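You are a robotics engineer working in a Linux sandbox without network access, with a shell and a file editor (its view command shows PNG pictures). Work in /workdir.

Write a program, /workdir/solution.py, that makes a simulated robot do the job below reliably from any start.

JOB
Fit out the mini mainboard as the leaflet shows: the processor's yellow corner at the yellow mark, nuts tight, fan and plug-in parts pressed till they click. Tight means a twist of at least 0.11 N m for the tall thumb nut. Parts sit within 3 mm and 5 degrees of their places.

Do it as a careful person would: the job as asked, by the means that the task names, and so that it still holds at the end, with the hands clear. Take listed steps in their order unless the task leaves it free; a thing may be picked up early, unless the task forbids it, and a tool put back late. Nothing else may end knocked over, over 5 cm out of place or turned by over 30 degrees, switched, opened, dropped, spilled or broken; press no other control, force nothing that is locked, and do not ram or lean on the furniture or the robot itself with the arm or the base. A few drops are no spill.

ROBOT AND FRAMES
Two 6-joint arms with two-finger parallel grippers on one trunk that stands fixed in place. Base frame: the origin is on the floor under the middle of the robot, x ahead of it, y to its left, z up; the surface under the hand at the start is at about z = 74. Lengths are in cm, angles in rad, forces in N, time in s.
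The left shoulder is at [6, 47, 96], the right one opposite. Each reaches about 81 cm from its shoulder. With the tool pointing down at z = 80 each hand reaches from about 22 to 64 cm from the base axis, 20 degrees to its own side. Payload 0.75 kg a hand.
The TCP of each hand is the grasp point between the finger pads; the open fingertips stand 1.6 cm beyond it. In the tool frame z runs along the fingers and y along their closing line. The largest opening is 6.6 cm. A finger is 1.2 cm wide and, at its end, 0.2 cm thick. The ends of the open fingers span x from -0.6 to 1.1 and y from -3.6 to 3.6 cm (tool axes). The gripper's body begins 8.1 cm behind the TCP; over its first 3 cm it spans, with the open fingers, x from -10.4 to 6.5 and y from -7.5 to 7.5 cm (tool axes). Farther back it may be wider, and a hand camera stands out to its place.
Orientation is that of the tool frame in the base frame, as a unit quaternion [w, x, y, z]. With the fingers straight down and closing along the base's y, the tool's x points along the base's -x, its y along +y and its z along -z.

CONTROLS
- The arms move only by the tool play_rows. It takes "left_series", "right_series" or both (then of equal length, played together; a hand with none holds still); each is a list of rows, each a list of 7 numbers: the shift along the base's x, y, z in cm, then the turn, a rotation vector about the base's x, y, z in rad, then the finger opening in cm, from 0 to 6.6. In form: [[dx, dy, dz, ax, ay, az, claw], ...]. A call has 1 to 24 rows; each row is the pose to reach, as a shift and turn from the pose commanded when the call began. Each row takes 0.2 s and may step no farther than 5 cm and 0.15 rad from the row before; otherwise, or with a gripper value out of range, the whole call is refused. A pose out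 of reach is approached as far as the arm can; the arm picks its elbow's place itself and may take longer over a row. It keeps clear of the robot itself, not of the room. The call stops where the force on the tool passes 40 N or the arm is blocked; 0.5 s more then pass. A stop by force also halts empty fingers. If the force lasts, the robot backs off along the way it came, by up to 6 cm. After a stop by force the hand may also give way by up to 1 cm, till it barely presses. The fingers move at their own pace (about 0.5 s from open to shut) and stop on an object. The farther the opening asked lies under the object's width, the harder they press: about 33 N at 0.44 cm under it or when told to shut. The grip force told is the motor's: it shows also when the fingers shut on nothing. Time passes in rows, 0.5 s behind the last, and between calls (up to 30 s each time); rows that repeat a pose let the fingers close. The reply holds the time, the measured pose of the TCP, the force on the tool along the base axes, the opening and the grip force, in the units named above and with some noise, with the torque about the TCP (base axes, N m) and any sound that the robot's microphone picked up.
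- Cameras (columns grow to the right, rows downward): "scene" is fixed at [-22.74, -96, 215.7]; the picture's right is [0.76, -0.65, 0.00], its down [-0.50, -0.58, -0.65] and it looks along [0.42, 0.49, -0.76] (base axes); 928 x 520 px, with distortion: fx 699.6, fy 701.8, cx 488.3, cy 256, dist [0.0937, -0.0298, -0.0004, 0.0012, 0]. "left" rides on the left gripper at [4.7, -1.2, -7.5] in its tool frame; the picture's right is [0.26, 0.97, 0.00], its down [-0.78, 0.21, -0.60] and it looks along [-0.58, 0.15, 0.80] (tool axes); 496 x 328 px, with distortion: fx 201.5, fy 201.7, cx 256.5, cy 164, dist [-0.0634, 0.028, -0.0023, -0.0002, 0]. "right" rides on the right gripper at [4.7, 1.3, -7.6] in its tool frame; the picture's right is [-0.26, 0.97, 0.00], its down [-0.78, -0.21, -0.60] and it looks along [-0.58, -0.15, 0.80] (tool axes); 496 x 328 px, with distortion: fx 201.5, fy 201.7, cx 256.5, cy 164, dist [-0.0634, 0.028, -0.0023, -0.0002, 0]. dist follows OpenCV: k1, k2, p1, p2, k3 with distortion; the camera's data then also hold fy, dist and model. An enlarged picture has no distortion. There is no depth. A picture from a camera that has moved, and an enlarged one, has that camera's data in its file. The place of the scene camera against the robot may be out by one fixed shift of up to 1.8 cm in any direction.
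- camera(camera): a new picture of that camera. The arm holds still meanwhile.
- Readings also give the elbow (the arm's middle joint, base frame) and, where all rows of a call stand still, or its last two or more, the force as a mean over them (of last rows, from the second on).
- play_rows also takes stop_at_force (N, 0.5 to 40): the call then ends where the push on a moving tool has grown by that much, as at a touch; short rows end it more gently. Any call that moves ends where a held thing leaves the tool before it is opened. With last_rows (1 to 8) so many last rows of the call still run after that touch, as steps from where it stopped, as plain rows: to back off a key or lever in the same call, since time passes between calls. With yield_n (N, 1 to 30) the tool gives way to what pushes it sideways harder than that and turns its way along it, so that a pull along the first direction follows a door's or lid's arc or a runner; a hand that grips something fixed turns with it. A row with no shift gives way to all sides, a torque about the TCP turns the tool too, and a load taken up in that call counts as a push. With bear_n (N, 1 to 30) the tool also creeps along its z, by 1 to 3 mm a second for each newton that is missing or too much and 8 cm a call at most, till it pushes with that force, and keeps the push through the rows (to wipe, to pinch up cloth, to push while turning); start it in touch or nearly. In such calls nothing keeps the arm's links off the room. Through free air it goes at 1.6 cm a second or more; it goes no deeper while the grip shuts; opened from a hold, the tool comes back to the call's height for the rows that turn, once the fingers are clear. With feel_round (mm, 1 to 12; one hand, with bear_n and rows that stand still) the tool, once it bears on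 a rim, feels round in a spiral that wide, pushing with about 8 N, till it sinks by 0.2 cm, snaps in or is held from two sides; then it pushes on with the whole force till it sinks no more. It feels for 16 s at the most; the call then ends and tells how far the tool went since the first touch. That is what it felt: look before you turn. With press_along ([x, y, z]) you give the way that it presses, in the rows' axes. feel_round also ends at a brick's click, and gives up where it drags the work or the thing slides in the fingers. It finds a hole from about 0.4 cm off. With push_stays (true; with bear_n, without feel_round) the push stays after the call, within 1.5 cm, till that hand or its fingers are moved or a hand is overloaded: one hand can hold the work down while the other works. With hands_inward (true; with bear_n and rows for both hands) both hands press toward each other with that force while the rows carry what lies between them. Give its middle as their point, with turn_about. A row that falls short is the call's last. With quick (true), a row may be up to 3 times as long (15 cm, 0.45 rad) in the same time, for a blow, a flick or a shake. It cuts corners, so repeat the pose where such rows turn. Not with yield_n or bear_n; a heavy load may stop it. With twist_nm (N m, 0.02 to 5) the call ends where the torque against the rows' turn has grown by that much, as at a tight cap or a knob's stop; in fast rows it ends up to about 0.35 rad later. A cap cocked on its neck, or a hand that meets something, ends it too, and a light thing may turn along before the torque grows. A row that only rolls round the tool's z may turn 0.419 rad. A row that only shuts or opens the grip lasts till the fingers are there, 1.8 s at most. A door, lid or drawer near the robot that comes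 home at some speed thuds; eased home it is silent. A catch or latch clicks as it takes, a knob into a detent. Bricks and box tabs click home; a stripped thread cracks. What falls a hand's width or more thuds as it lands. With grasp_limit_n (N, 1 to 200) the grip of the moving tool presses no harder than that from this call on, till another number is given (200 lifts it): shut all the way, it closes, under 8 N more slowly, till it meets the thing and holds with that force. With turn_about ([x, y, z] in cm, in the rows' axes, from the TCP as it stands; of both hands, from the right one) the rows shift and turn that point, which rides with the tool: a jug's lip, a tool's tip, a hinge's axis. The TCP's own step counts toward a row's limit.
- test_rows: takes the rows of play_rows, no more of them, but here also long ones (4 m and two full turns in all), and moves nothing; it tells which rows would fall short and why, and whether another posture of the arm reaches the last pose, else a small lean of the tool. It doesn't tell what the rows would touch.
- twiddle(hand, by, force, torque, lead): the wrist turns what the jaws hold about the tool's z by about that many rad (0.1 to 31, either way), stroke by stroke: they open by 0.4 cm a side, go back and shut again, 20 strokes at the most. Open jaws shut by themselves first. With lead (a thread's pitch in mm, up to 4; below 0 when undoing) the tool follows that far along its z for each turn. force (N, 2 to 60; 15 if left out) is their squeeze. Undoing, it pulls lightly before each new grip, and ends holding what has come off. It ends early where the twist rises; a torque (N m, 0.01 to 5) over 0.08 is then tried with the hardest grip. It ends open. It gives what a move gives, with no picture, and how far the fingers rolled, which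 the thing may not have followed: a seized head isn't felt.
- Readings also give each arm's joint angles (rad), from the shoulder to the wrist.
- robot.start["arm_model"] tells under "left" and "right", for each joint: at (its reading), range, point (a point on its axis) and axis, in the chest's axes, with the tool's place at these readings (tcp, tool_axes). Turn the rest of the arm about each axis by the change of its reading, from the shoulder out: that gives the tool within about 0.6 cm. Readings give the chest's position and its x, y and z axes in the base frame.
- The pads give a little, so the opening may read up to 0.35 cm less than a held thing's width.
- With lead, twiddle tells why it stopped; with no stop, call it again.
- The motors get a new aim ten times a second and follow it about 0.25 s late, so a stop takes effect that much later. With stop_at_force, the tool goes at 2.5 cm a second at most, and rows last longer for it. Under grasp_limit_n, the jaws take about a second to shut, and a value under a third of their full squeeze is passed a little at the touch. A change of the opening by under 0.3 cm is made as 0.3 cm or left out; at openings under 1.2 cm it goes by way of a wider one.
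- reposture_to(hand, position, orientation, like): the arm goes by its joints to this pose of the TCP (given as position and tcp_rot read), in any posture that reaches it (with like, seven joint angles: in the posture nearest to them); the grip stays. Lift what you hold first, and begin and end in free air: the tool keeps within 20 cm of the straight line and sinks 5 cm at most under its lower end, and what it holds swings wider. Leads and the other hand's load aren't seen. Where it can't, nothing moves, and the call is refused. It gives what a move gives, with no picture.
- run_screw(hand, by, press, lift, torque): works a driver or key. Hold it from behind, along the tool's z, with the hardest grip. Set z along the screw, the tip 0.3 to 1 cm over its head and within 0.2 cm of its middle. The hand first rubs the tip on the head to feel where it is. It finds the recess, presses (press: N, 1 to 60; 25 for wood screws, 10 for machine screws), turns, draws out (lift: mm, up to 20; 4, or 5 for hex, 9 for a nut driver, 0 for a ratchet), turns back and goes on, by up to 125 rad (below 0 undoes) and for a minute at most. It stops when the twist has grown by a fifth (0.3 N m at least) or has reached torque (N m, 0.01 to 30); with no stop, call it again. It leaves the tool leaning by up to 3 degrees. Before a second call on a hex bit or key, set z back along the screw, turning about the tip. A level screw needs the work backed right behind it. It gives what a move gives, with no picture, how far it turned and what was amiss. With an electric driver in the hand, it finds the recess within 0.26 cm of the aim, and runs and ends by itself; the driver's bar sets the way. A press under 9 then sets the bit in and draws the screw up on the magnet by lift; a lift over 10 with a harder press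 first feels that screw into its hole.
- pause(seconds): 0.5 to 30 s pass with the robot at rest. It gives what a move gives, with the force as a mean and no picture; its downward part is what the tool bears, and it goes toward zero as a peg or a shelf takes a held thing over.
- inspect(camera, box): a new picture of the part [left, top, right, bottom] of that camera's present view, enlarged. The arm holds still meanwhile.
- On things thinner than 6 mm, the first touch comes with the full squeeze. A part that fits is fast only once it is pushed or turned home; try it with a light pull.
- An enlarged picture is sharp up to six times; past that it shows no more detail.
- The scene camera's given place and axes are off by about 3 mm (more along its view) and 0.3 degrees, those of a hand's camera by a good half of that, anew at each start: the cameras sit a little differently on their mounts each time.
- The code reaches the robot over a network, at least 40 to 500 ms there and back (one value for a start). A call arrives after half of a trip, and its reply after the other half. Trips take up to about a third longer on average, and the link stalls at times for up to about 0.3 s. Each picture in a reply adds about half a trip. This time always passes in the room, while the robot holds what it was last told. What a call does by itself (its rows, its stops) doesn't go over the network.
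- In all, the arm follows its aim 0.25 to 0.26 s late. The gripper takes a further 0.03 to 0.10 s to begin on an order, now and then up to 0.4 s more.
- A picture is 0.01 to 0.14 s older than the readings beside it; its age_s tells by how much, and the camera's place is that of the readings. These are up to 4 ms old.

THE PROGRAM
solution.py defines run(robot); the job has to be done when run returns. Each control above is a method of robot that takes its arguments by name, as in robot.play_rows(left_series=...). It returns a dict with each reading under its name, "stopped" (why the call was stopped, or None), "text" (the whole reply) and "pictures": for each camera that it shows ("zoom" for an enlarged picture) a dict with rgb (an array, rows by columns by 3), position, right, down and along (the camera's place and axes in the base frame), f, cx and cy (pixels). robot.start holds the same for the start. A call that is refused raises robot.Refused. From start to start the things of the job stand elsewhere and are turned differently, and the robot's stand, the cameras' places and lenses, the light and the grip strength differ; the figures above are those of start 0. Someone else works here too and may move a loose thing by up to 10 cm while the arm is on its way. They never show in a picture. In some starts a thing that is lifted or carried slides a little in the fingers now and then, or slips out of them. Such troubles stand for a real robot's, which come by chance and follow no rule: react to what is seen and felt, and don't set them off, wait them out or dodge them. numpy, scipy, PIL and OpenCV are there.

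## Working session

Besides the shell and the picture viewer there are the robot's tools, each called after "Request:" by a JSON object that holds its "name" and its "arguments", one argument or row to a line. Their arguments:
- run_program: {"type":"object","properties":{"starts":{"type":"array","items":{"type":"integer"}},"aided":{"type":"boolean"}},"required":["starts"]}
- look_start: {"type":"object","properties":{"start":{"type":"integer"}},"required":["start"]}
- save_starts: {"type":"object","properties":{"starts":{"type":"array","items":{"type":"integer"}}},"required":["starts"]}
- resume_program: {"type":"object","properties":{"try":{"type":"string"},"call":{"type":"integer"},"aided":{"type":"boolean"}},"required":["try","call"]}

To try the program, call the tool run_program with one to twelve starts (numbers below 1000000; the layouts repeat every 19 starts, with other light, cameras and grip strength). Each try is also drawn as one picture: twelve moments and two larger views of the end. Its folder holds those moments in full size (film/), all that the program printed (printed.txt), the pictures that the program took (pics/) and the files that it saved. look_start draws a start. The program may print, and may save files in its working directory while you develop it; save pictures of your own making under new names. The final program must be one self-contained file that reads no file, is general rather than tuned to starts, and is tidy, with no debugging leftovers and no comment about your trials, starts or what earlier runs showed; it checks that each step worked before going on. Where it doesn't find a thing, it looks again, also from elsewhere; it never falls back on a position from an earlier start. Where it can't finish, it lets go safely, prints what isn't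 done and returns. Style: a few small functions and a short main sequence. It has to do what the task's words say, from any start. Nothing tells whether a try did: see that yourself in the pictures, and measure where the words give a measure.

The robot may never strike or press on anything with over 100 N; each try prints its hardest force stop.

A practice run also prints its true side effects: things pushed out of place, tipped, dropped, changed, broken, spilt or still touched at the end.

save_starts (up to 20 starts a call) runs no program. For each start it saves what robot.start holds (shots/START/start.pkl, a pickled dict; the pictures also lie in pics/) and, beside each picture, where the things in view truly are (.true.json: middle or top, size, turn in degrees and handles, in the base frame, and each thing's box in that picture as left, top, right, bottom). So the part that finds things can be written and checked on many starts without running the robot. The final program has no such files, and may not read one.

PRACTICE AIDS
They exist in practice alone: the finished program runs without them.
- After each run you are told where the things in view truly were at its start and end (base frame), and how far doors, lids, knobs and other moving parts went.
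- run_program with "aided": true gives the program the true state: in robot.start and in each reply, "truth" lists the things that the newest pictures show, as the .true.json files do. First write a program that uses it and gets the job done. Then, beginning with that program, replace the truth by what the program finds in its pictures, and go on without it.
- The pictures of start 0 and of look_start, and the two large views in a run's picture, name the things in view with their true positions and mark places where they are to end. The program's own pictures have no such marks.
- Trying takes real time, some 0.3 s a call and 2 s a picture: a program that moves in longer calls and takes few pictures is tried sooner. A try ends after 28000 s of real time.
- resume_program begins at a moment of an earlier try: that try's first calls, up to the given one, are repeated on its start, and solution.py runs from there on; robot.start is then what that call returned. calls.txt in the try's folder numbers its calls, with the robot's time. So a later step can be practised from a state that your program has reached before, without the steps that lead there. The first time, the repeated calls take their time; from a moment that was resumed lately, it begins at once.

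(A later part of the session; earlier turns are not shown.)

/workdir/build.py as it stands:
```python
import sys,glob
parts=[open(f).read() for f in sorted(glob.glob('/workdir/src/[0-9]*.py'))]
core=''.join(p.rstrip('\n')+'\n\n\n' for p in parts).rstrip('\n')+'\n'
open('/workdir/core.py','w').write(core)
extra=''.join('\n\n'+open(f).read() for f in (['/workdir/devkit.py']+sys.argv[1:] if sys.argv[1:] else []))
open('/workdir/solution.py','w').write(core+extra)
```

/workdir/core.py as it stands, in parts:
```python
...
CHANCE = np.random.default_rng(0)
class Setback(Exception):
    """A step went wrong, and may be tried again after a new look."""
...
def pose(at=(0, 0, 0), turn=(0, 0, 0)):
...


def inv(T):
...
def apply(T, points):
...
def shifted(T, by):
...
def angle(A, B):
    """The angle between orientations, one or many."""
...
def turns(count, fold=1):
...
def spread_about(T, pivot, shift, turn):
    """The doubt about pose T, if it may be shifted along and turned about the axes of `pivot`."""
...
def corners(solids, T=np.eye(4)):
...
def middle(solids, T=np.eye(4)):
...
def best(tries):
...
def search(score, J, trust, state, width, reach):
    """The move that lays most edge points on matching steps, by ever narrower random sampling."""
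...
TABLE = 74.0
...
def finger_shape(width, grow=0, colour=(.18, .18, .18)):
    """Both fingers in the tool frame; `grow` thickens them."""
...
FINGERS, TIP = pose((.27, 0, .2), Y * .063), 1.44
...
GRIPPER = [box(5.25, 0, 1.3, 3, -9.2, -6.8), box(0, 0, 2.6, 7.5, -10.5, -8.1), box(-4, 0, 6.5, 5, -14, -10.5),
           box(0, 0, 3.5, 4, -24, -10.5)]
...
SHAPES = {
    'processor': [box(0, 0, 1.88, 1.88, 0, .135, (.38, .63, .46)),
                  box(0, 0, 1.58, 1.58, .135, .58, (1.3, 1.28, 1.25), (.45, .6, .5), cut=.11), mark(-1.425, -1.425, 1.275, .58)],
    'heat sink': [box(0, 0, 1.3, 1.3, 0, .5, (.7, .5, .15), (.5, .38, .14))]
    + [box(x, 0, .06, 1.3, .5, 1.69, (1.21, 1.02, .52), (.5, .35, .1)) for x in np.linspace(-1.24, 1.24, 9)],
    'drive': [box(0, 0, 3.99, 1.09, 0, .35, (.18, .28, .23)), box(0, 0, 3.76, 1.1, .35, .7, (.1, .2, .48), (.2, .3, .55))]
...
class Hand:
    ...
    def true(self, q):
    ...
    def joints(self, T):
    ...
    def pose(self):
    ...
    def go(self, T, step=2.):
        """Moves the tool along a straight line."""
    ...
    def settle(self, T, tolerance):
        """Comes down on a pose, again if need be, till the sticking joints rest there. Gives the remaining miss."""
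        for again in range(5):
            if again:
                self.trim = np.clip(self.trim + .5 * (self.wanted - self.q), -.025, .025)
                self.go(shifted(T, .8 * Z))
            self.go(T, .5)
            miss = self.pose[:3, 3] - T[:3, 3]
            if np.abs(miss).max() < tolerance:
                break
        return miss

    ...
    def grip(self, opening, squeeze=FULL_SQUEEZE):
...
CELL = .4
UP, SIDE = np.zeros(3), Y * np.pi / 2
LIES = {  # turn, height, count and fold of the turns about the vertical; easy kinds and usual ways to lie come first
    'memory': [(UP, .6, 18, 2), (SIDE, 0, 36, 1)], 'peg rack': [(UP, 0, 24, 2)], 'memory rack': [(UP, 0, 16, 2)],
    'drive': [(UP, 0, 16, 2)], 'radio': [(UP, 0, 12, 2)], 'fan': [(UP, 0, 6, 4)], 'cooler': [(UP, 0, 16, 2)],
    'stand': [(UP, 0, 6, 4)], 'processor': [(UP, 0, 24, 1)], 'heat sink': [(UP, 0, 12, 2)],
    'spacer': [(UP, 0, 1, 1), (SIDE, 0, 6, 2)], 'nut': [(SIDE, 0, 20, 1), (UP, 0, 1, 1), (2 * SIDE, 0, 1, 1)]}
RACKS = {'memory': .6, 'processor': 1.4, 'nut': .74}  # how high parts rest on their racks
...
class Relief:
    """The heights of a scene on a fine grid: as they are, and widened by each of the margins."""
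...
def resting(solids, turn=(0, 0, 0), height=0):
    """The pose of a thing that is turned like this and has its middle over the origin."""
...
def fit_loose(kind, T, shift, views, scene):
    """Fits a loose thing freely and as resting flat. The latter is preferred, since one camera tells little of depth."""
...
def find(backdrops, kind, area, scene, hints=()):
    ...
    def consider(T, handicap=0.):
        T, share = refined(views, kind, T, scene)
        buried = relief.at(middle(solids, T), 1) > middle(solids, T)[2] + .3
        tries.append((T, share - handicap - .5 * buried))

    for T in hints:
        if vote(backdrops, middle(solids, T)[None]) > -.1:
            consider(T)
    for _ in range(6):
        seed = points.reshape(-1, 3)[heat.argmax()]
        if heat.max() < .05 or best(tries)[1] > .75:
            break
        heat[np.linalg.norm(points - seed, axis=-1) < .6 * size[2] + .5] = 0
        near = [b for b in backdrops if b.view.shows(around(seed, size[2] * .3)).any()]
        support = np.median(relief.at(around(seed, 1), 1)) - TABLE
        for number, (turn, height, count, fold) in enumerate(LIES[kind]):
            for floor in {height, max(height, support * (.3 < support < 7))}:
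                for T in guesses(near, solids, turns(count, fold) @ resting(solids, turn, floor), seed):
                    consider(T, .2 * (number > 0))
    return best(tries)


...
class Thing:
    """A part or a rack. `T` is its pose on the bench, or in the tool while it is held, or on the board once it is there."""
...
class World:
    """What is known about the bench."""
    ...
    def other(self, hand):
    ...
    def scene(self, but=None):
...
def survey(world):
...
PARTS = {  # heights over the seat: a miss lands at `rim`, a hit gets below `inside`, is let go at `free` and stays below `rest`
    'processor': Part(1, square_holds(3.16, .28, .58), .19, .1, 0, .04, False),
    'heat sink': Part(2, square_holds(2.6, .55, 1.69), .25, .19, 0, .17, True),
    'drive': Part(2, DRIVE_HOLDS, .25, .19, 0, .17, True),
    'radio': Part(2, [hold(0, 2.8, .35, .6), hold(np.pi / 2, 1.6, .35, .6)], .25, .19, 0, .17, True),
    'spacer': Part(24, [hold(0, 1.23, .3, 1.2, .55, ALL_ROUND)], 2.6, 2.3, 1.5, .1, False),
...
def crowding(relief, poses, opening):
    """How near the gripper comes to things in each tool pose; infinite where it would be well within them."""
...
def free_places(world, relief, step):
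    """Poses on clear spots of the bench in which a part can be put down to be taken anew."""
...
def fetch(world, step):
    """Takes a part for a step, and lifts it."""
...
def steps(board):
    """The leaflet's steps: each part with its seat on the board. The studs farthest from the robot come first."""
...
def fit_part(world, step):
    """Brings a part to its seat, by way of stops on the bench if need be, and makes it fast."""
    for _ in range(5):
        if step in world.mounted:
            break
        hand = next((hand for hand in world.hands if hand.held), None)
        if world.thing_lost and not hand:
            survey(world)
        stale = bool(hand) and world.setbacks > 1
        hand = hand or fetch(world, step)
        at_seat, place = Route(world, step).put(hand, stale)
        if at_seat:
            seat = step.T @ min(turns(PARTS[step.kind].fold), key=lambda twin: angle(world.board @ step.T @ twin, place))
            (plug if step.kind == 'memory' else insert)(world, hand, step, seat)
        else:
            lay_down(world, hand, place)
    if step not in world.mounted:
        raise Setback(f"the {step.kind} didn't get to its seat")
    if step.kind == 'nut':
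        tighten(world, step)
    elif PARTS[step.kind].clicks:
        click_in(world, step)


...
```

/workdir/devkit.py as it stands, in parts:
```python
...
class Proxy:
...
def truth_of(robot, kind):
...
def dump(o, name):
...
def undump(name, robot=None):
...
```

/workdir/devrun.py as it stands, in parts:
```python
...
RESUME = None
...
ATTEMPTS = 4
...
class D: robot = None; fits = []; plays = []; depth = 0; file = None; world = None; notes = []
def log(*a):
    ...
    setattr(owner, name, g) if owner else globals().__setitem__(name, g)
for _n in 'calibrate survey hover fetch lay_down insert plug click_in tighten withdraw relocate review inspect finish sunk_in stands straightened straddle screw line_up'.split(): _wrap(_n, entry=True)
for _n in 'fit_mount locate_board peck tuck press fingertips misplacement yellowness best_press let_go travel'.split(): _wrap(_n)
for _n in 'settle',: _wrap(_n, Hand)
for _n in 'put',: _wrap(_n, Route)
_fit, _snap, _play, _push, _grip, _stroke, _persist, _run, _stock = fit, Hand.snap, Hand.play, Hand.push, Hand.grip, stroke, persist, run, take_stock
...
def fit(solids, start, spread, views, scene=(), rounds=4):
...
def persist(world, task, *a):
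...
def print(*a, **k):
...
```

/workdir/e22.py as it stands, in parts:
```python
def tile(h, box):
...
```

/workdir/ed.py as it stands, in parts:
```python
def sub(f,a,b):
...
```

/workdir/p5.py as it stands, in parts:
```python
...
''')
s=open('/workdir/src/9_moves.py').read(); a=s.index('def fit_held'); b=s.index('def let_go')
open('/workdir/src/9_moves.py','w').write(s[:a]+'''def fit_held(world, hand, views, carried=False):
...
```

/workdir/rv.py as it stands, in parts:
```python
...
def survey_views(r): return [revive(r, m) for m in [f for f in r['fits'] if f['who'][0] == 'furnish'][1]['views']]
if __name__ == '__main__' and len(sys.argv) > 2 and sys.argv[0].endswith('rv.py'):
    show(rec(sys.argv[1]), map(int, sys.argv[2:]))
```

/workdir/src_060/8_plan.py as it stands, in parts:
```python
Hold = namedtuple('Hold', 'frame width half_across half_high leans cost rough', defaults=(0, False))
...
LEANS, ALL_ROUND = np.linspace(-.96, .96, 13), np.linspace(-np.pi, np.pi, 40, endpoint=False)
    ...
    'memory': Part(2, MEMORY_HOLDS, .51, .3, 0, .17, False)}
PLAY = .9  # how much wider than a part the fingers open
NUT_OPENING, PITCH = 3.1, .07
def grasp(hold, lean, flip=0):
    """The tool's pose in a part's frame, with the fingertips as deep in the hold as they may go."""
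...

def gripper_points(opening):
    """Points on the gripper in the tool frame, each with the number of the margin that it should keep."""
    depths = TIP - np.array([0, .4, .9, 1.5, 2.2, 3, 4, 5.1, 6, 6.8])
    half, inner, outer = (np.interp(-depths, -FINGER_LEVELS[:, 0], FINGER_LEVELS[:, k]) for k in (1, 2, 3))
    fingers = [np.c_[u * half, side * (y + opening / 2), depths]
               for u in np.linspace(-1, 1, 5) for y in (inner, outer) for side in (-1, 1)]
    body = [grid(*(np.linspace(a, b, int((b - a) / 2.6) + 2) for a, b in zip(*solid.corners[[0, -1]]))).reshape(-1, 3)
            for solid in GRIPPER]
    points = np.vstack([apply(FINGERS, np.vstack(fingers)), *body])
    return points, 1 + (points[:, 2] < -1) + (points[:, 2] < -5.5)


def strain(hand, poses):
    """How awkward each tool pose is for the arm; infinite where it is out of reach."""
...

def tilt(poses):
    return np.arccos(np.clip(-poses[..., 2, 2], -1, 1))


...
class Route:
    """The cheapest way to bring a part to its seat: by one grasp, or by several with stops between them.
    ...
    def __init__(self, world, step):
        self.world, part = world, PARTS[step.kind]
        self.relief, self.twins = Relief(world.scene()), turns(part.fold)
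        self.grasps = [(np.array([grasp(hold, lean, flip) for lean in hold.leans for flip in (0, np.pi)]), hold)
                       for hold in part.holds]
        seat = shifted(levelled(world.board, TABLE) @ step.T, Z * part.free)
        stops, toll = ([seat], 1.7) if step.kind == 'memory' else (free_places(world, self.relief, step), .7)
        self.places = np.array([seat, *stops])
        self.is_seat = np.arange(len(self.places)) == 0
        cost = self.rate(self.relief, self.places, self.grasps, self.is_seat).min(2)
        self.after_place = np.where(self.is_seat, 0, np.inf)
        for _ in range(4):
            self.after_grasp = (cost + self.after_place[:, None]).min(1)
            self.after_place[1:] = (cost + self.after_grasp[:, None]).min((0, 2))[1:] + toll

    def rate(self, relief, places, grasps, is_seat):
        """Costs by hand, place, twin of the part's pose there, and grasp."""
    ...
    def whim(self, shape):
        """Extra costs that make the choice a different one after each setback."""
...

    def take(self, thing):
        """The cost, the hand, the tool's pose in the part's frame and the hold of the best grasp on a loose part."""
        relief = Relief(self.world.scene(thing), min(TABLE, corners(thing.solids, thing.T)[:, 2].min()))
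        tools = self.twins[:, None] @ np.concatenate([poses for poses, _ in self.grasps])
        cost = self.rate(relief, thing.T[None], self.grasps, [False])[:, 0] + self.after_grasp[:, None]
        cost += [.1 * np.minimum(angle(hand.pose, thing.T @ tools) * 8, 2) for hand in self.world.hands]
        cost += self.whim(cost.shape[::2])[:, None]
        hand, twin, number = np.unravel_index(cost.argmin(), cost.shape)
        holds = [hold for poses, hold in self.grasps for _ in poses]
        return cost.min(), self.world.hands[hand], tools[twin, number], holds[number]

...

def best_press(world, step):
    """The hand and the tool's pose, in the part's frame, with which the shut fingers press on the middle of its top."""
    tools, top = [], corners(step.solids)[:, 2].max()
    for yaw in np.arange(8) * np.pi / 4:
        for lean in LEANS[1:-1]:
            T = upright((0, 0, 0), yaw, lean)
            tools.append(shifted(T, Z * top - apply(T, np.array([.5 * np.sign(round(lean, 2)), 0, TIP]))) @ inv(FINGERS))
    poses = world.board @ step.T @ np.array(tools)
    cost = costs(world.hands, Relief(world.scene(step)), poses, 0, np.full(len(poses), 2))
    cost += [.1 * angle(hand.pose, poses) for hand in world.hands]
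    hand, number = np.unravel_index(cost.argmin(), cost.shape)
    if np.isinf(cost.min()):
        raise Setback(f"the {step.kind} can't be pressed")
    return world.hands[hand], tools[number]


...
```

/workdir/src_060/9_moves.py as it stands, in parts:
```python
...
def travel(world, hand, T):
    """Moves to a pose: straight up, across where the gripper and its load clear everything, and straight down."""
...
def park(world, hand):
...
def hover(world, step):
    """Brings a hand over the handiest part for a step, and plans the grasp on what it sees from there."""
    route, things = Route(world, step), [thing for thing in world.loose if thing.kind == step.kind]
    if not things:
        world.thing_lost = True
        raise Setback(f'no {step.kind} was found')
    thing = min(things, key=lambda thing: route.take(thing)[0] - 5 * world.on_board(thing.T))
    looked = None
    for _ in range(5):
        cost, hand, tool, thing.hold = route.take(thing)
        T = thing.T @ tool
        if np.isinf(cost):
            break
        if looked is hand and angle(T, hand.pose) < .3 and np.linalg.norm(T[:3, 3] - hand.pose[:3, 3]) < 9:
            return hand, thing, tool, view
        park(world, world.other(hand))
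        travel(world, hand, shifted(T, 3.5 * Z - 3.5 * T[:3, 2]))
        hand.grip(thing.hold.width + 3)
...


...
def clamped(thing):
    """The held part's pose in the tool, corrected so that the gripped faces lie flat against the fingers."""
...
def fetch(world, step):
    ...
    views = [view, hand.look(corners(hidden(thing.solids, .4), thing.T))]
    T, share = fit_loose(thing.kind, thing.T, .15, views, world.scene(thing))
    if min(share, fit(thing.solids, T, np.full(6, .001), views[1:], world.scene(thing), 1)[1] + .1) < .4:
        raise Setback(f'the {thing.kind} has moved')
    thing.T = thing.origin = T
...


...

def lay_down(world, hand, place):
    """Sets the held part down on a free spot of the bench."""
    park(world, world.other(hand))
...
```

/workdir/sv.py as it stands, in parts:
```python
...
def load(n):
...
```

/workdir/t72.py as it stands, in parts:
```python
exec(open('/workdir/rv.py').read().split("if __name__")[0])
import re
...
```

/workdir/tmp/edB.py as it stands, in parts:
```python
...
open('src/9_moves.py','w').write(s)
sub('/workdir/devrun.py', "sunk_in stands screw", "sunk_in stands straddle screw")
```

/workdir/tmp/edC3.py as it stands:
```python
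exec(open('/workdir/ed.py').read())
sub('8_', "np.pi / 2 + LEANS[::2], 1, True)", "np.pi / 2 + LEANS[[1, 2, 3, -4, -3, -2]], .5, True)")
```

```bash
cd /workdir; cat > tmp/e.py <<'EOF'
exec(open('/workdir/ed.py').read())
sub('4_', """            if again:
                self.trim = np.clip(self.trim + .5 * (self.wanted - self.q), -.025, .025)""", """            if again:
                self.trim = np.clip(self.trim + .4 * (self.wanted - self.q), -.025, .025)""")
sub('4_', "if np.abs(miss).max() < tolerance:", "if np.abs(miss).max() < tolerance + .025 * again:")
sub('4_', "        for again in range(5):\n            if again:\n                self.trim", "        for again in range(6):\n            if again:\n                self.trim")

sub('8_', '''def gripper_points(opening):''', '''def box_holds(solids, T, aside):
    """Rough holds on the upright faces of a part, however it lies. A long one is taken so far `aside` of its middle."""
    core, holds = solids[:16], []
    for turn in sorted(CUBE, key=lambda turn: -(T @ turn)[2, 2])[:4]:
        length, width, height = np.ptp(corners(core, inv(turn)), axis=0)
        band, along = min(height - .1, 1.4), min(length / 2 - 1.4, aside) * (length > 6)
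        frame = pose(middle(core)) @ turn @ pose((along, 0, (height - band) / 2))
        holds += [Hold(frame, width, 9, band / 2, LEANS, 0, True)] * bool(width < 5.6)
    return holds


def grasps_in(holds):
    return [(np.array([grasp(hold, lean, flip) for lean in hold.leans for flip in (0, np.pi)]), hold) for hold in holds]


def listed(grasps):
    """The tool poses of all grasps in one array, and the hold of each."""
    return np.concatenate([poses for poses, _ in grasps]), [hold for poses, hold in grasps for _ in poses]


def gripper_points(opening):''')
sub('8_', "PLAY = .9 ", "CUBE = [pose(turn=turn) for turn in Rotation.create_group('O').as_matrix()]\nPLAY = .9 ")
sub('8_', '''        self.relief, self.twins = Relief(world.scene()), turns(part.fold)
        self.grasps = [(np.array([grasp(hold, lean, flip) for lean in hold.leans for flip in (0, np.pi)]), hold)
                       for hold in part.holds]
''', '''        self.relief, self.twins, self.grasps = Relief(world.scene()), turns(part.fold), grasps_in(part.holds)
''')
s = open('/workdir/src/8_plan.py').read()
a, b = s.index('    def take(self, thing):'), s.index('def best_press')
s = s[:a] + '''    def onward(self, grasps):
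        """By hand and grasp, the cost of the rest of the way."""
        return (self.rate(self.relief, self.places, grasps, self.is_seat).min(2) + self.after_place[:, None]).min(1)

    def take(self, thing, inertia=1):
        """The cost, the hand, the tool's pose in the part's frame and the hold of the best grasp on a loose part."""
        relief = Relief(self.world.scene(thing), min(TABLE, corners(thing.solids, thing.T)[:, 2].min()))
        grasps, onward = self.grasps, self.after_grasp
        if thing.T[2, 2] < .7 and len(self.twins) < 24:
            grasps = grasps_in(box_holds(thing.solids, thing.T, 3.5))
            onward = np.minimum(self.onward(grasps), 4 + np.minimum(onward.min(1)[::-1, None], 5))
        poses, holds = listed(grasps)
        tools = self.twins[:, None] @ poses
        cost = self.rate(relief, thing.T[None], grasps, [False])[:, 0] + onward[:, None]
        cost += [.1 * inertia * np.minimum(angle(hand.pose, thing.T @ tools) * 8, 2) for hand in self.world.hands]
        cost += self.whim(cost.shape[::2])[:, None]
        hand, twin, number = np.unravel_index(cost.argmin(), cost.shape)
        return cost.min(), self.world.hands[hand], tools[twin, number], holds[number]

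    def put(self, hand, anew):
        """Whether the held part is to go to its seat now, and the pose in which it is best let go, if there is any."""
        cost = self.rate(self.relief, self.places, [(inv(hand.held.T)[None], hand.held.hold)], self.is_seat)
        cost = cost[self.world.hands.index(hand), ..., 0] + self.after_place[:, None]
        cost[1:] += self.whim((len(cost) - 1, 1)) - 9 * anew
        if np.isinf(cost.min()):
            return False, None
        place, twin = np.unravel_index(cost.argmin(), cost.shape)
        return np.allclose(self.places[place], self.places[0]), self.places[place] @ self.twins[twin]

    def meeting(self, giver):
        """For a part that changes hands in the air: the giver's pose, the taker's pose in its frame, and the taker's hold."""
        taker, thing = self.world.other(giver), giver.held
        grasps = self.grasps if thing.kind == 'memory' else grasps_in(box_holds(thing.solids, np.eye(4), 0))
        poses, holds = listed(grasps)
        tools = (thing.T @ self.twins[:, None] @ poses).reshape(-1, 4, 4)
        holds, cost = holds * len(self.twins), np.tile(self.onward(grasps)[self.world.hands.index(taker)], len(self.twins))
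        cost = np.minimum(cost, 9) + [10 * intrusion(giver, tool, hold.width + 2 * PLAY) for tool, hold in zip(tools, holds)]
        few = np.argsort(cost)[:30]
        gives = np.array([pose(apply(self.world.table, (9, 0, 17)), R) for R in Rotation.random(3000, CHANCE).as_matrix()])
        takes = gives[:, None] @ tools[few]
        give, take = np.nonzero((gives[:, None, 1, 2] * giver.sign < -.4) & (takes[..., 1, 2] * taker.sign < -.4))
        cost = cost[few][take] + 3 * strain(giver, gives)[give] + 3 * strain(taker, takes[give, take])
        if not np.isfinite(cost).any():
            raise Setback(f"the {thing.kind} can't change hands")
        return gives[give[cost.argmin()]], tools[few[take[cost.argmin()]]], holds[few[take[cost.argmin()]]]


''' + s[b:]
open('/workdir/src/8_plan.py', 'w').write(s)
sub('8_', '''def tilt(poses):''', '''def intrusion(hand, T, opening):
    """How much too near the other gripper comes to this hand's, if it has pose T in this one's frame."""
    points, margins = gripper_points(opening)
    gaps = [(apply(T, points) @ solid.planes[:, :3].T + solid.planes[:, 3]).max(1) for solid in finger_shape(hand.width) + GRIPPER]
    return max((Relief.MARGINS[margins] + .5 - np.min(gaps, 0)).max(), 0)


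def tilt(poses):''')

sub('9_', '''    for _ in range(5):
        cost, hand, tool, thing.hold = route.take(thing)''', '''    for inertia in 1, 1, 2, 5, 12, 30:
        cost, hand, tool, thing.hold = route.take(thing, inertia)''')
sub('9_', '''    T, share = fit_loose(thing.kind, thing.T, .15, views, world.scene(thing))
    if min(share, fit(thing.solids, T, np.full(6, .001), views[1:], world.scene(thing), 1)[1] + .1) < .4:
''', '''    T, _ = fit_loose(thing.kind, thing.T, .15, views, world.scene(thing))
    doubt = spread_about(T, pose(middle(thing.solids, T)), (.06, .06, .03), .004)
    T, share = fit(thing.solids, T, doubt, views[1:], world.scene(thing))
    if share < .4:
''')
s = open('/workdir/src/9_moves.py').read()
s += '''

def hand_over(world, giver, route):
    """Passes the held part to the other hand, which takes it by its upper side."""
    taker, thing = world.other(giver), giver.held
    T, tool, hold = route.meeting(giver)
    park(world, taker)
    travel(world, giver, T)
    taker.grip(hold.width + 2 * PLAY)
    T = giver.pose @ tool
    travel(world, taker, T @ pose(-Z * 7))
    taker.settle(T @ pose(-Z * 2), .15)
    taker.go(T, .5)
    taker.grip(0)
    if abs(taker.width - hold.width) < .5:
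        thing.T, thing.hold, thing.width = inv(taker.pose) @ giver.pose @ thing.T, hold, taker.width
        giver.held, taker.held, thing.T = None, thing, clamped(thing)
    empty = taker if giver.held else giver
    empty.grip(empty.width + 2 * PLAY)
    empty.go(empty.pose @ pose(-Z * 7), 1)
    park(world, empty)
'''
open('/workdir/src/9_moves.py', 'w').write(s)
sub('9c', "    for _ in range(5):\n        if step in", "    for _ in range(6):\n        if step in")
sub('9c', "world.setbacks > 1", "world.setbacks > 0")
sub('9c', "        at_seat, place = Route(world, step).put(hand, stale)\n", "        route = Route(world, step)\n        at_seat, place = route.put(hand, stale)\n")
sub('9c', "        else:\n            lay_down(world, hand, place)", "        elif place is None:\n            hand_over(world, hand, route)\n        else:\n            lay_down(world, hand, place)")

sub('5_', '''UP, SIDE = np.zeros(3), Y * np.pi / 2
''', '''UP, SIDE, EDGE, DOWN = np.zeros(3), Y * np.pi / 2, X * np.pi / 2, Y * np.pi
''')
sub('5_', '''    'drive': [(UP, 0, 16, 2)], 'radio': [(UP, 0, 12, 2)], 'fan': [(UP, 0, 6, 4)], 'cooler': [(UP, 0, 16, 2)],
    'stand': [(UP, 0, 6, 4)], 'processor': [(UP, 0, 24, 1)], 'heat sink': [(UP, 0, 12, 2)],
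    'spacer': [(UP, 0, 1, 1), (SIDE, 0, 6, 2)], 'nut': [(SIDE, 0, 20, 1), (UP, 0, 1, 1), (2 * SIDE, 0, 1, 1)]}''',
'''    'drive': [(UP, 0, 16, 2), (DOWN, 0, 16, 2), (EDGE, 0, 32, 1)], 'radio': [(UP, 0, 12, 2), (DOWN, 0, 12, 2), (SIDE, 0, 24, 1)],
    'fan': [(UP, 0, 6, 4), (DOWN, 0, 6, 4), (SIDE, 0, 24, 1)], 'cooler': [(UP, 0, 16, 2), (DOWN, 0, 16, 2)],
    'stand': [(UP, 0, 6, 4)], 'processor': [(UP, 0, 24, 1), (DOWN, 0, 6, 4)],
    'heat sink': [(UP, 0, 12, 2), (DOWN, 0, 12, 2), (SIDE, 0, 24, 1), (EDGE, 0, 24, 1)],
    'spacer': [(UP, 0, 1, 1), (SIDE, 0, 6, 2)], 'nut': [(SIDE, 0, 20, 1), (UP, 0, 1, 1), (DOWN, 0, 1, 1)]}''')
sub('5_', '''        for number, (turn, height, count, fold) in enumerate(LIES[kind]):
            for floor in {height, max(height, support * (.3 < support < 7))}:''', '''        for number, (turn, height, count, fold) in enumerate(LIES[kind]):
            for floor in {height, max(height, support * (.3 < support < 7))} if best(tries)[1] < .75 else ():''')
sub('/workdir/devrun.py', "screw line_up'.split()", "screw line_up hand_over'.split()")
sub('/workdir/devrun.py', "for _n in 'put',:", "for _n in 'put', 'meeting':")
EOF
python3 tmp/e.py; python3 build.py devrun.py; python3 -c "import solution"; python3 - <<'EOF'
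import json,glob
for i in range(19):
    f=sorted(glob.glob(f'/workdir/shots/{i}/pics/*scene.true.json'))
    t=json.load(open(f[0])); t=t if isinstance(t,list) else t.get('things',t)
    print(i,[ (x['centre']) for x in t if 'mainboard' in x['name']])
EOF
```

```text
0 [[45.4, -2.4, 76.0]]
1 [[42.7, 7.2, 76.0]]
2 [[52.6, 6.0, 76.0]]
3 [[37.5, -0.7, 76.0]]
4 [[40.8, 2.9, 76.0]]
5 [[48.6, -1.4, 76.0]]
6 [[42.4, 6.0, 76.0]]
7 [[34.7, 5.3, 76.0]]
8 [[46.0, 1.0, 76.0]]
9 [[47.7, 3.3, 76.0]]
10 [[35.3, -11.1, 76.0]]
11 [[43.3, -4.1, 76.0]]
12 [[44.7, -11.4, 76.0]]
13 [[40.8, 6.1, 76.0]]
14 [[43.0, 0.4, 76.0]]
15 [[53.4, 0.7, 76.0]]
16 [[42.2, -7.0, 76.0]]
17 [[42.0, 7.2, 76.0]]
18 [[47.0, -3.1, 76.0]]
```

```bash
cd /workdir; cat rv.py | head -30; cat > t73.py <<'EOF'
exec(open('/workdir/rv.py').read().split("if __name__")[0])
import time
W=undump('/workdir/runs/060_start95/ck149.pkl')
for kind,lie in ('memory',SIDE),('drive',DOWN),('drive',EDGE),('processor',DOWN),('heat sink',DOWN),('heat sink',SIDE),('radio',DOWN),('radio',SIDE),('fan',DOWN),('cooler',DOWN):
    step=next(s for s in steps(W.board) if s.kind==kind)
    th=Thing(kind,pose((33,20,TABLE),Z*.7)@resting(SHAPES[kind],lie)); W.loose=[t for t in W.loose if np.linalg.norm(t.T[:2,3]-(33,20))>10]+[th]
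    t0=time.time(); route=Route(W,step); cost,hand,tool,th.hold=route.take(th)
    print(kind,lie.round(1),round(cost,2),hand.side,'tilt',tilt(th.T@tool).round(2),'w',round(th.hold.width,2),'tip',apply(th.T@tool@FINGERS,Z*TIP).round(2),end=' ')
    W.loose.remove(th); th.T=inv(tool); hand.held=th; hand.width=th.hold.width
    route=Route(W,step); at,place=route.put(hand,False)
    if place is None:
        T,tl,h=route.meeting(hand); o=W.other(hand)
        print('\n   give',T[:3,2].round(2),hand.joints(T).round(2),strain(hand,T[None]).round(2),'take',(T@tl)[:3,2].round(2),o.joints(T@tl).round(2),strain(o,(T@tl)[None]).round(2),'w',round(h.width,2),'intr',round(intrusion(hand,tl,h.width+1.8),2),end=' ')
    else: print('stop',at,place[:3,3].round(1),end=' ')
    hand.held=None; print(round(time.time()-t0,1))
EOF
python3 t73.py
```

```text
exec(open('/workdir/core.py').read()); exec(open('/workdir/devkit.py').read())
import glob, json, sys
def rundir(tag): return glob.glob(f'/workdir/runs/*{tag}')[-1] if '/' not in tag else tag
def rec(tag):
    d = rundir(tag); r = undump(d + '/rec.pkl'); r['dir'] = d; return r
def revive(r, m):
    if 'files' not in r:
        files = sorted(glob.glob(r['dir'] + '/pics/*_zoom.png'), key=lambda f: int(f.split('/')[-1].split('_')[0]))
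        calls = [l[0] for l in r['log'] if l[1] == 'inspect']; r['files'] = dict(zip(calls[::-1], files[::-1]))
    f = r['files'][m['number']]
    rgb = cv2.imread(f)[..., ::-1]
    v = View(dict(rgb=rgb, f=m['f'], cx=m['centre'][0] + .5, cy=m['centre'][1] + .5), m['T'], rgb.mean((0, 1)) / m['mean'])
    v.covers, v.number, v.shape = m['covers'], m['number'], m['shape']; return v
def show(r, ks, name='tmp/a.png', s=1.5, n=2, T=None):
    ims = []
    for k in ks:
        f = r['fits'][k]
        for m in f['views']:
            v = revive(r, m); im = draw(v, f['solids'] or v.shape, f['T'] if T is None else T, f['scene'], s)
            cv2.putText(im, f"#{k} {f['who'][0]} {f['kind']} {m['number']} {f['share']:.2f}", (5, 18), 0, .6, (255, 255, 0), 2); ims.append(im)
    save(ims, name, min(n, len(ims)))
exec('def free_mask' + open('/workdir/sv.py').read().split('def free_mask')[1])
def survey_views(r): return [revive(r, m) for m in [f for f in r['fits'] if f['who'][0] == 'furnish'][1]['views']]
if __name__ == '__main__' and len(sys.argv) > 2 and sys.argv[0].endswith('rv.py'):
    show(rec(sys.argv[1]), map(int, sys.argv[2:]))
memory [0.  1.6 0. ] 4.28 left tilt 0.06 w 3.3 tip [35.25 17.32 74.1 ] 
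   give [ 0.36 -0.52 -0.77] [-1.02  0.52  1.49  0.08  0.41  1.57] [0.02] take [-0.3   0.72 -0.62] [ 0.61  0.76  1.13  0.93  1.19 -0.25] [0.04] w 0.68 intr 0 0.6
drive [0.  3.1 0. ] 4.38 left tilt 0.1 w 2.2 tip [34.92 21.62 74.18] 
   give [-0.26 -0.93 -0.25] [-0.71  0.76  1.44 -1.59  1.05  0.62] [0.13] take [-0.09  0.97  0.22] [ 0.63  0.79  1.89  2.12  1.52 -1.23] [0.24] w 2.2 intr 0 1.9
drive [1.6 0.  0. ] 4.38 left tilt 0.1 w 1.2 tip [34.9  21.6  74.88] 
   give [ 0.31 -0.58 -0.76] [-0.98  0.51  1.51 -0.17  0.38 -1.64] [0.03] take [-0.3   0.72 -0.63] [ 0.61  0.52  1.59  1.01  1.07 -0.4 ] [0.05] w 2.2 intr 0 1.8
processor [0.  3.1 0. ] 4.61 left tilt 0.06 w 3.76 tip [33.  20.  74.1] 
   give [-0.15 -0.97 -0.21] [-0.73  0.72  1.56 -1.77  0.98 -0.33] [0.16] take [-0.17  0.98 -0.07] [ 0.54  0.66  1.81  1.8   1.27 -1.4 ] [0.18] w 3.76 intr 0 2.1
heat sink [0.  3.1 0. ] 4.23 left tilt 0.06 w 2.6 tip [33.   20.   74.29] 
   give [-0.09 -0.97 -0.22] [-0.74  0.69  1.61 -1.84  0.92 -0.25] [0.17] take [-0.09  1.    0.02] [ 0.57  0.69  1.85  1.96  1.3  -1.54] [0.22] w 2.6 intr 0 2.1
heat sink [0.  1.6 0. ] 2.63 left tilt 0.9 w 2.6 tip [32.68 19.73 75.61] stop False [ 33.3 -13.8  74. ] 1.1
radio [0.  3.1 0. ] 5.05 left tilt 0.06 w 1.6 tip [33.  20.  74.1] 
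   give [ 0.23 -0.7  -0.68] [-0.93  0.5   1.59 -0.77  0.32 -0.77] [0.04] take [-0.3   0.89  0.35] [0.57 1.   1.52 1.94 1.71 0.87] [0.29] w 2.8 intr 0 2.1
radio [0.  1.6 0. ] 3.07 left tilt 0.86 w 2.8 tip [32.73 19.77 74.56] stop False [33.1 22.2 74. ] 1.1
fan [0.  3.1 0. ] 4.6 left tilt 0.06 w 5.0 tip [33.  20.  74.1] 
   give [ 0.02 -0.95 -0.31] [-0.78  0.62  1.67 -1.88  0.75 -0.61] [0.18] take [-0.1   0.97  0.22] [ 0.58  0.82  1.78  2.06  1.52 -1.27] [0.24] w 5.0 intr 0 2.1
cooler [0.  3.1 0. ] 4.59 left tilt 0.06 w 5.4 tip [33.   20.   75.62] 
   give [-0.06 -0.95 -0.32] [-0.76  0.65  1.61 -1.74  0.81 -0.59] [0.15] take [-0.15  0.97  0.17] [ 0.54  0.8   1.78  1.96  1.5  -1.37] [0.21] w 5.16 intr 0 1.8
```

```bash
cd /workdir; cat > e43.py <<'EOF'
MINUTES = 24; ATTEMPTS = 3
BOARDS = np.array([[45.4,-2.4],[42.7,7.2],[52.6,6],[37.5,-.7],[40.8,2.9],[48.6,-1.4],[42.4,6],[34.7,5.3],[46,1],[47.7,3.3],[35.3,-11.1],[43.3,-4.1],[44.7,-11.4],[40.8,6.1],[43,.4],[53.4,.7],[42.2,-7],[42,7.2],[47,-3.1]])
KINDS = {0:'memory',2:'memory',3:'memory',4:'drive',5:'drive',8:'processor',9:'processor',10:'heat sink',11:'heat sink',12:'radio',13:'fan',14:'cooler',
         1:'radio',6:'memory',7:'drive',15:'heat sink',16:'processor',17:'radio',18:'memory'}
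class Done(Exception): pass
_insert = insert
def insert(world, hand, step, seat):
    if step.kind in ('fan', 'cooler'): raise Done()
    return _insert(world, hand, step, seat)
def upset(world, step):
    part = PARTS[step.kind]
    if world.thing_lost: survey(world)
    if step.kind != 'memory': PARTS[step.kind] = part._replace(holds=[h._replace(leans=[-.8, .8]) for h in part.holds if not h.rough])
    _onward = Route.__init__
    def init(s, *a): _onward(s, *a); s.after_grasp = np.zeros_like(s.after_grasp)
    Route.__init__ = init
    try: hand = next((h for h in world.hands if h.held), None) or fetch(world, step)
    finally: PARTS[step.kind] = part; Route.__init__ = _onward
    relief = Relief(world.scene()); rng = np.random.default_rng(1)
    places = free_places(world, relief, Thing('memory', pose()))
    spots = np.unique(np.array([p[:3, 3] for p in places]).round(0), axis=0); spots = spots[(spots[:, 0] > world.table[0, 3] + 6)]
    T = np.array([pose(spots[rng.integers(len(spots))] + Z * 7, R) for R in Rotation.random(6000, rng).as_matrix()])
    cost = strain(hand, T) + crowding(relief, T, 3) + (T @ hand.held.T)[:, 2, 2] * 3 + 9 * (tilt(T) > 1.4)
    if step.kind == 'memory': cost = strain(hand, T) + crowding(relief, T, 3) + abs(abs((T @ hand.held.T)[:, 2, 0]) - .7) * 5 + abs((T @ hand.held.T)[:, 2, 1]) * 5
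    park(world, world.other(hand)); travel(world, hand, T[cost.argmin()])
    log('DROP', (hand.pose @ hand.held.T)[2].round(2))
    hand.held = None; hand.grip(6.6); hand.go(shifted(hand.pose, Z * 6)); park(world, hand); world.thing_lost = True
def run(robot):
    D.robot = robot = Proxy(robot); robot.hook = _call_hook
    try:
        if RESUME:
            robot.n = int(_re.search(r'ck(\d+)', RESUME)[1]); world = undump(RESUME, robot); step = world.due[0]
        else:
            world = World(robot); persist(world, prepare)
            layout = np.linalg.norm(BOARDS - truth_of(robot, 'board')[0]['centre'][:2], axis=1).argmin()
            step = next(s for s in world.due if s.kind == KINDS[layout]); world.due.remove(step); world.due.insert(0, step)
            _persist(world, upset, step)
            if step.kind == 'memory':
                _take = Route.take
                Route.take = lambda s, thing, *a: (lambda c, *rest: (c + 20 * (thing.T[2, 2] > .7), *rest))(*_take(s, thing, *a))
        print(step.kind, persist(world, fit_part, step), step in world.mounted); persist(world, finish)
    except Done: print(step.kind, 'ready')
    except Exception:
        log(_tb.format_exc()[-1500:]); print(_tb.format_exc()[-200:])
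    finally:
        log('END cpu', round(_time.process_time())); print('setbacks', getattr(D, 'again', []), 'calls', robot.n, 'min', round((_time.time() - D.t0) / 60)); dump(dict(fits=D.fits, plays=D.plays, log=robot.log, world=D.world), 'rec.pkl')
EOF
python3 build.py devrun.py e43.py; python3 -c "import solution"
```

```text
(no output)
```

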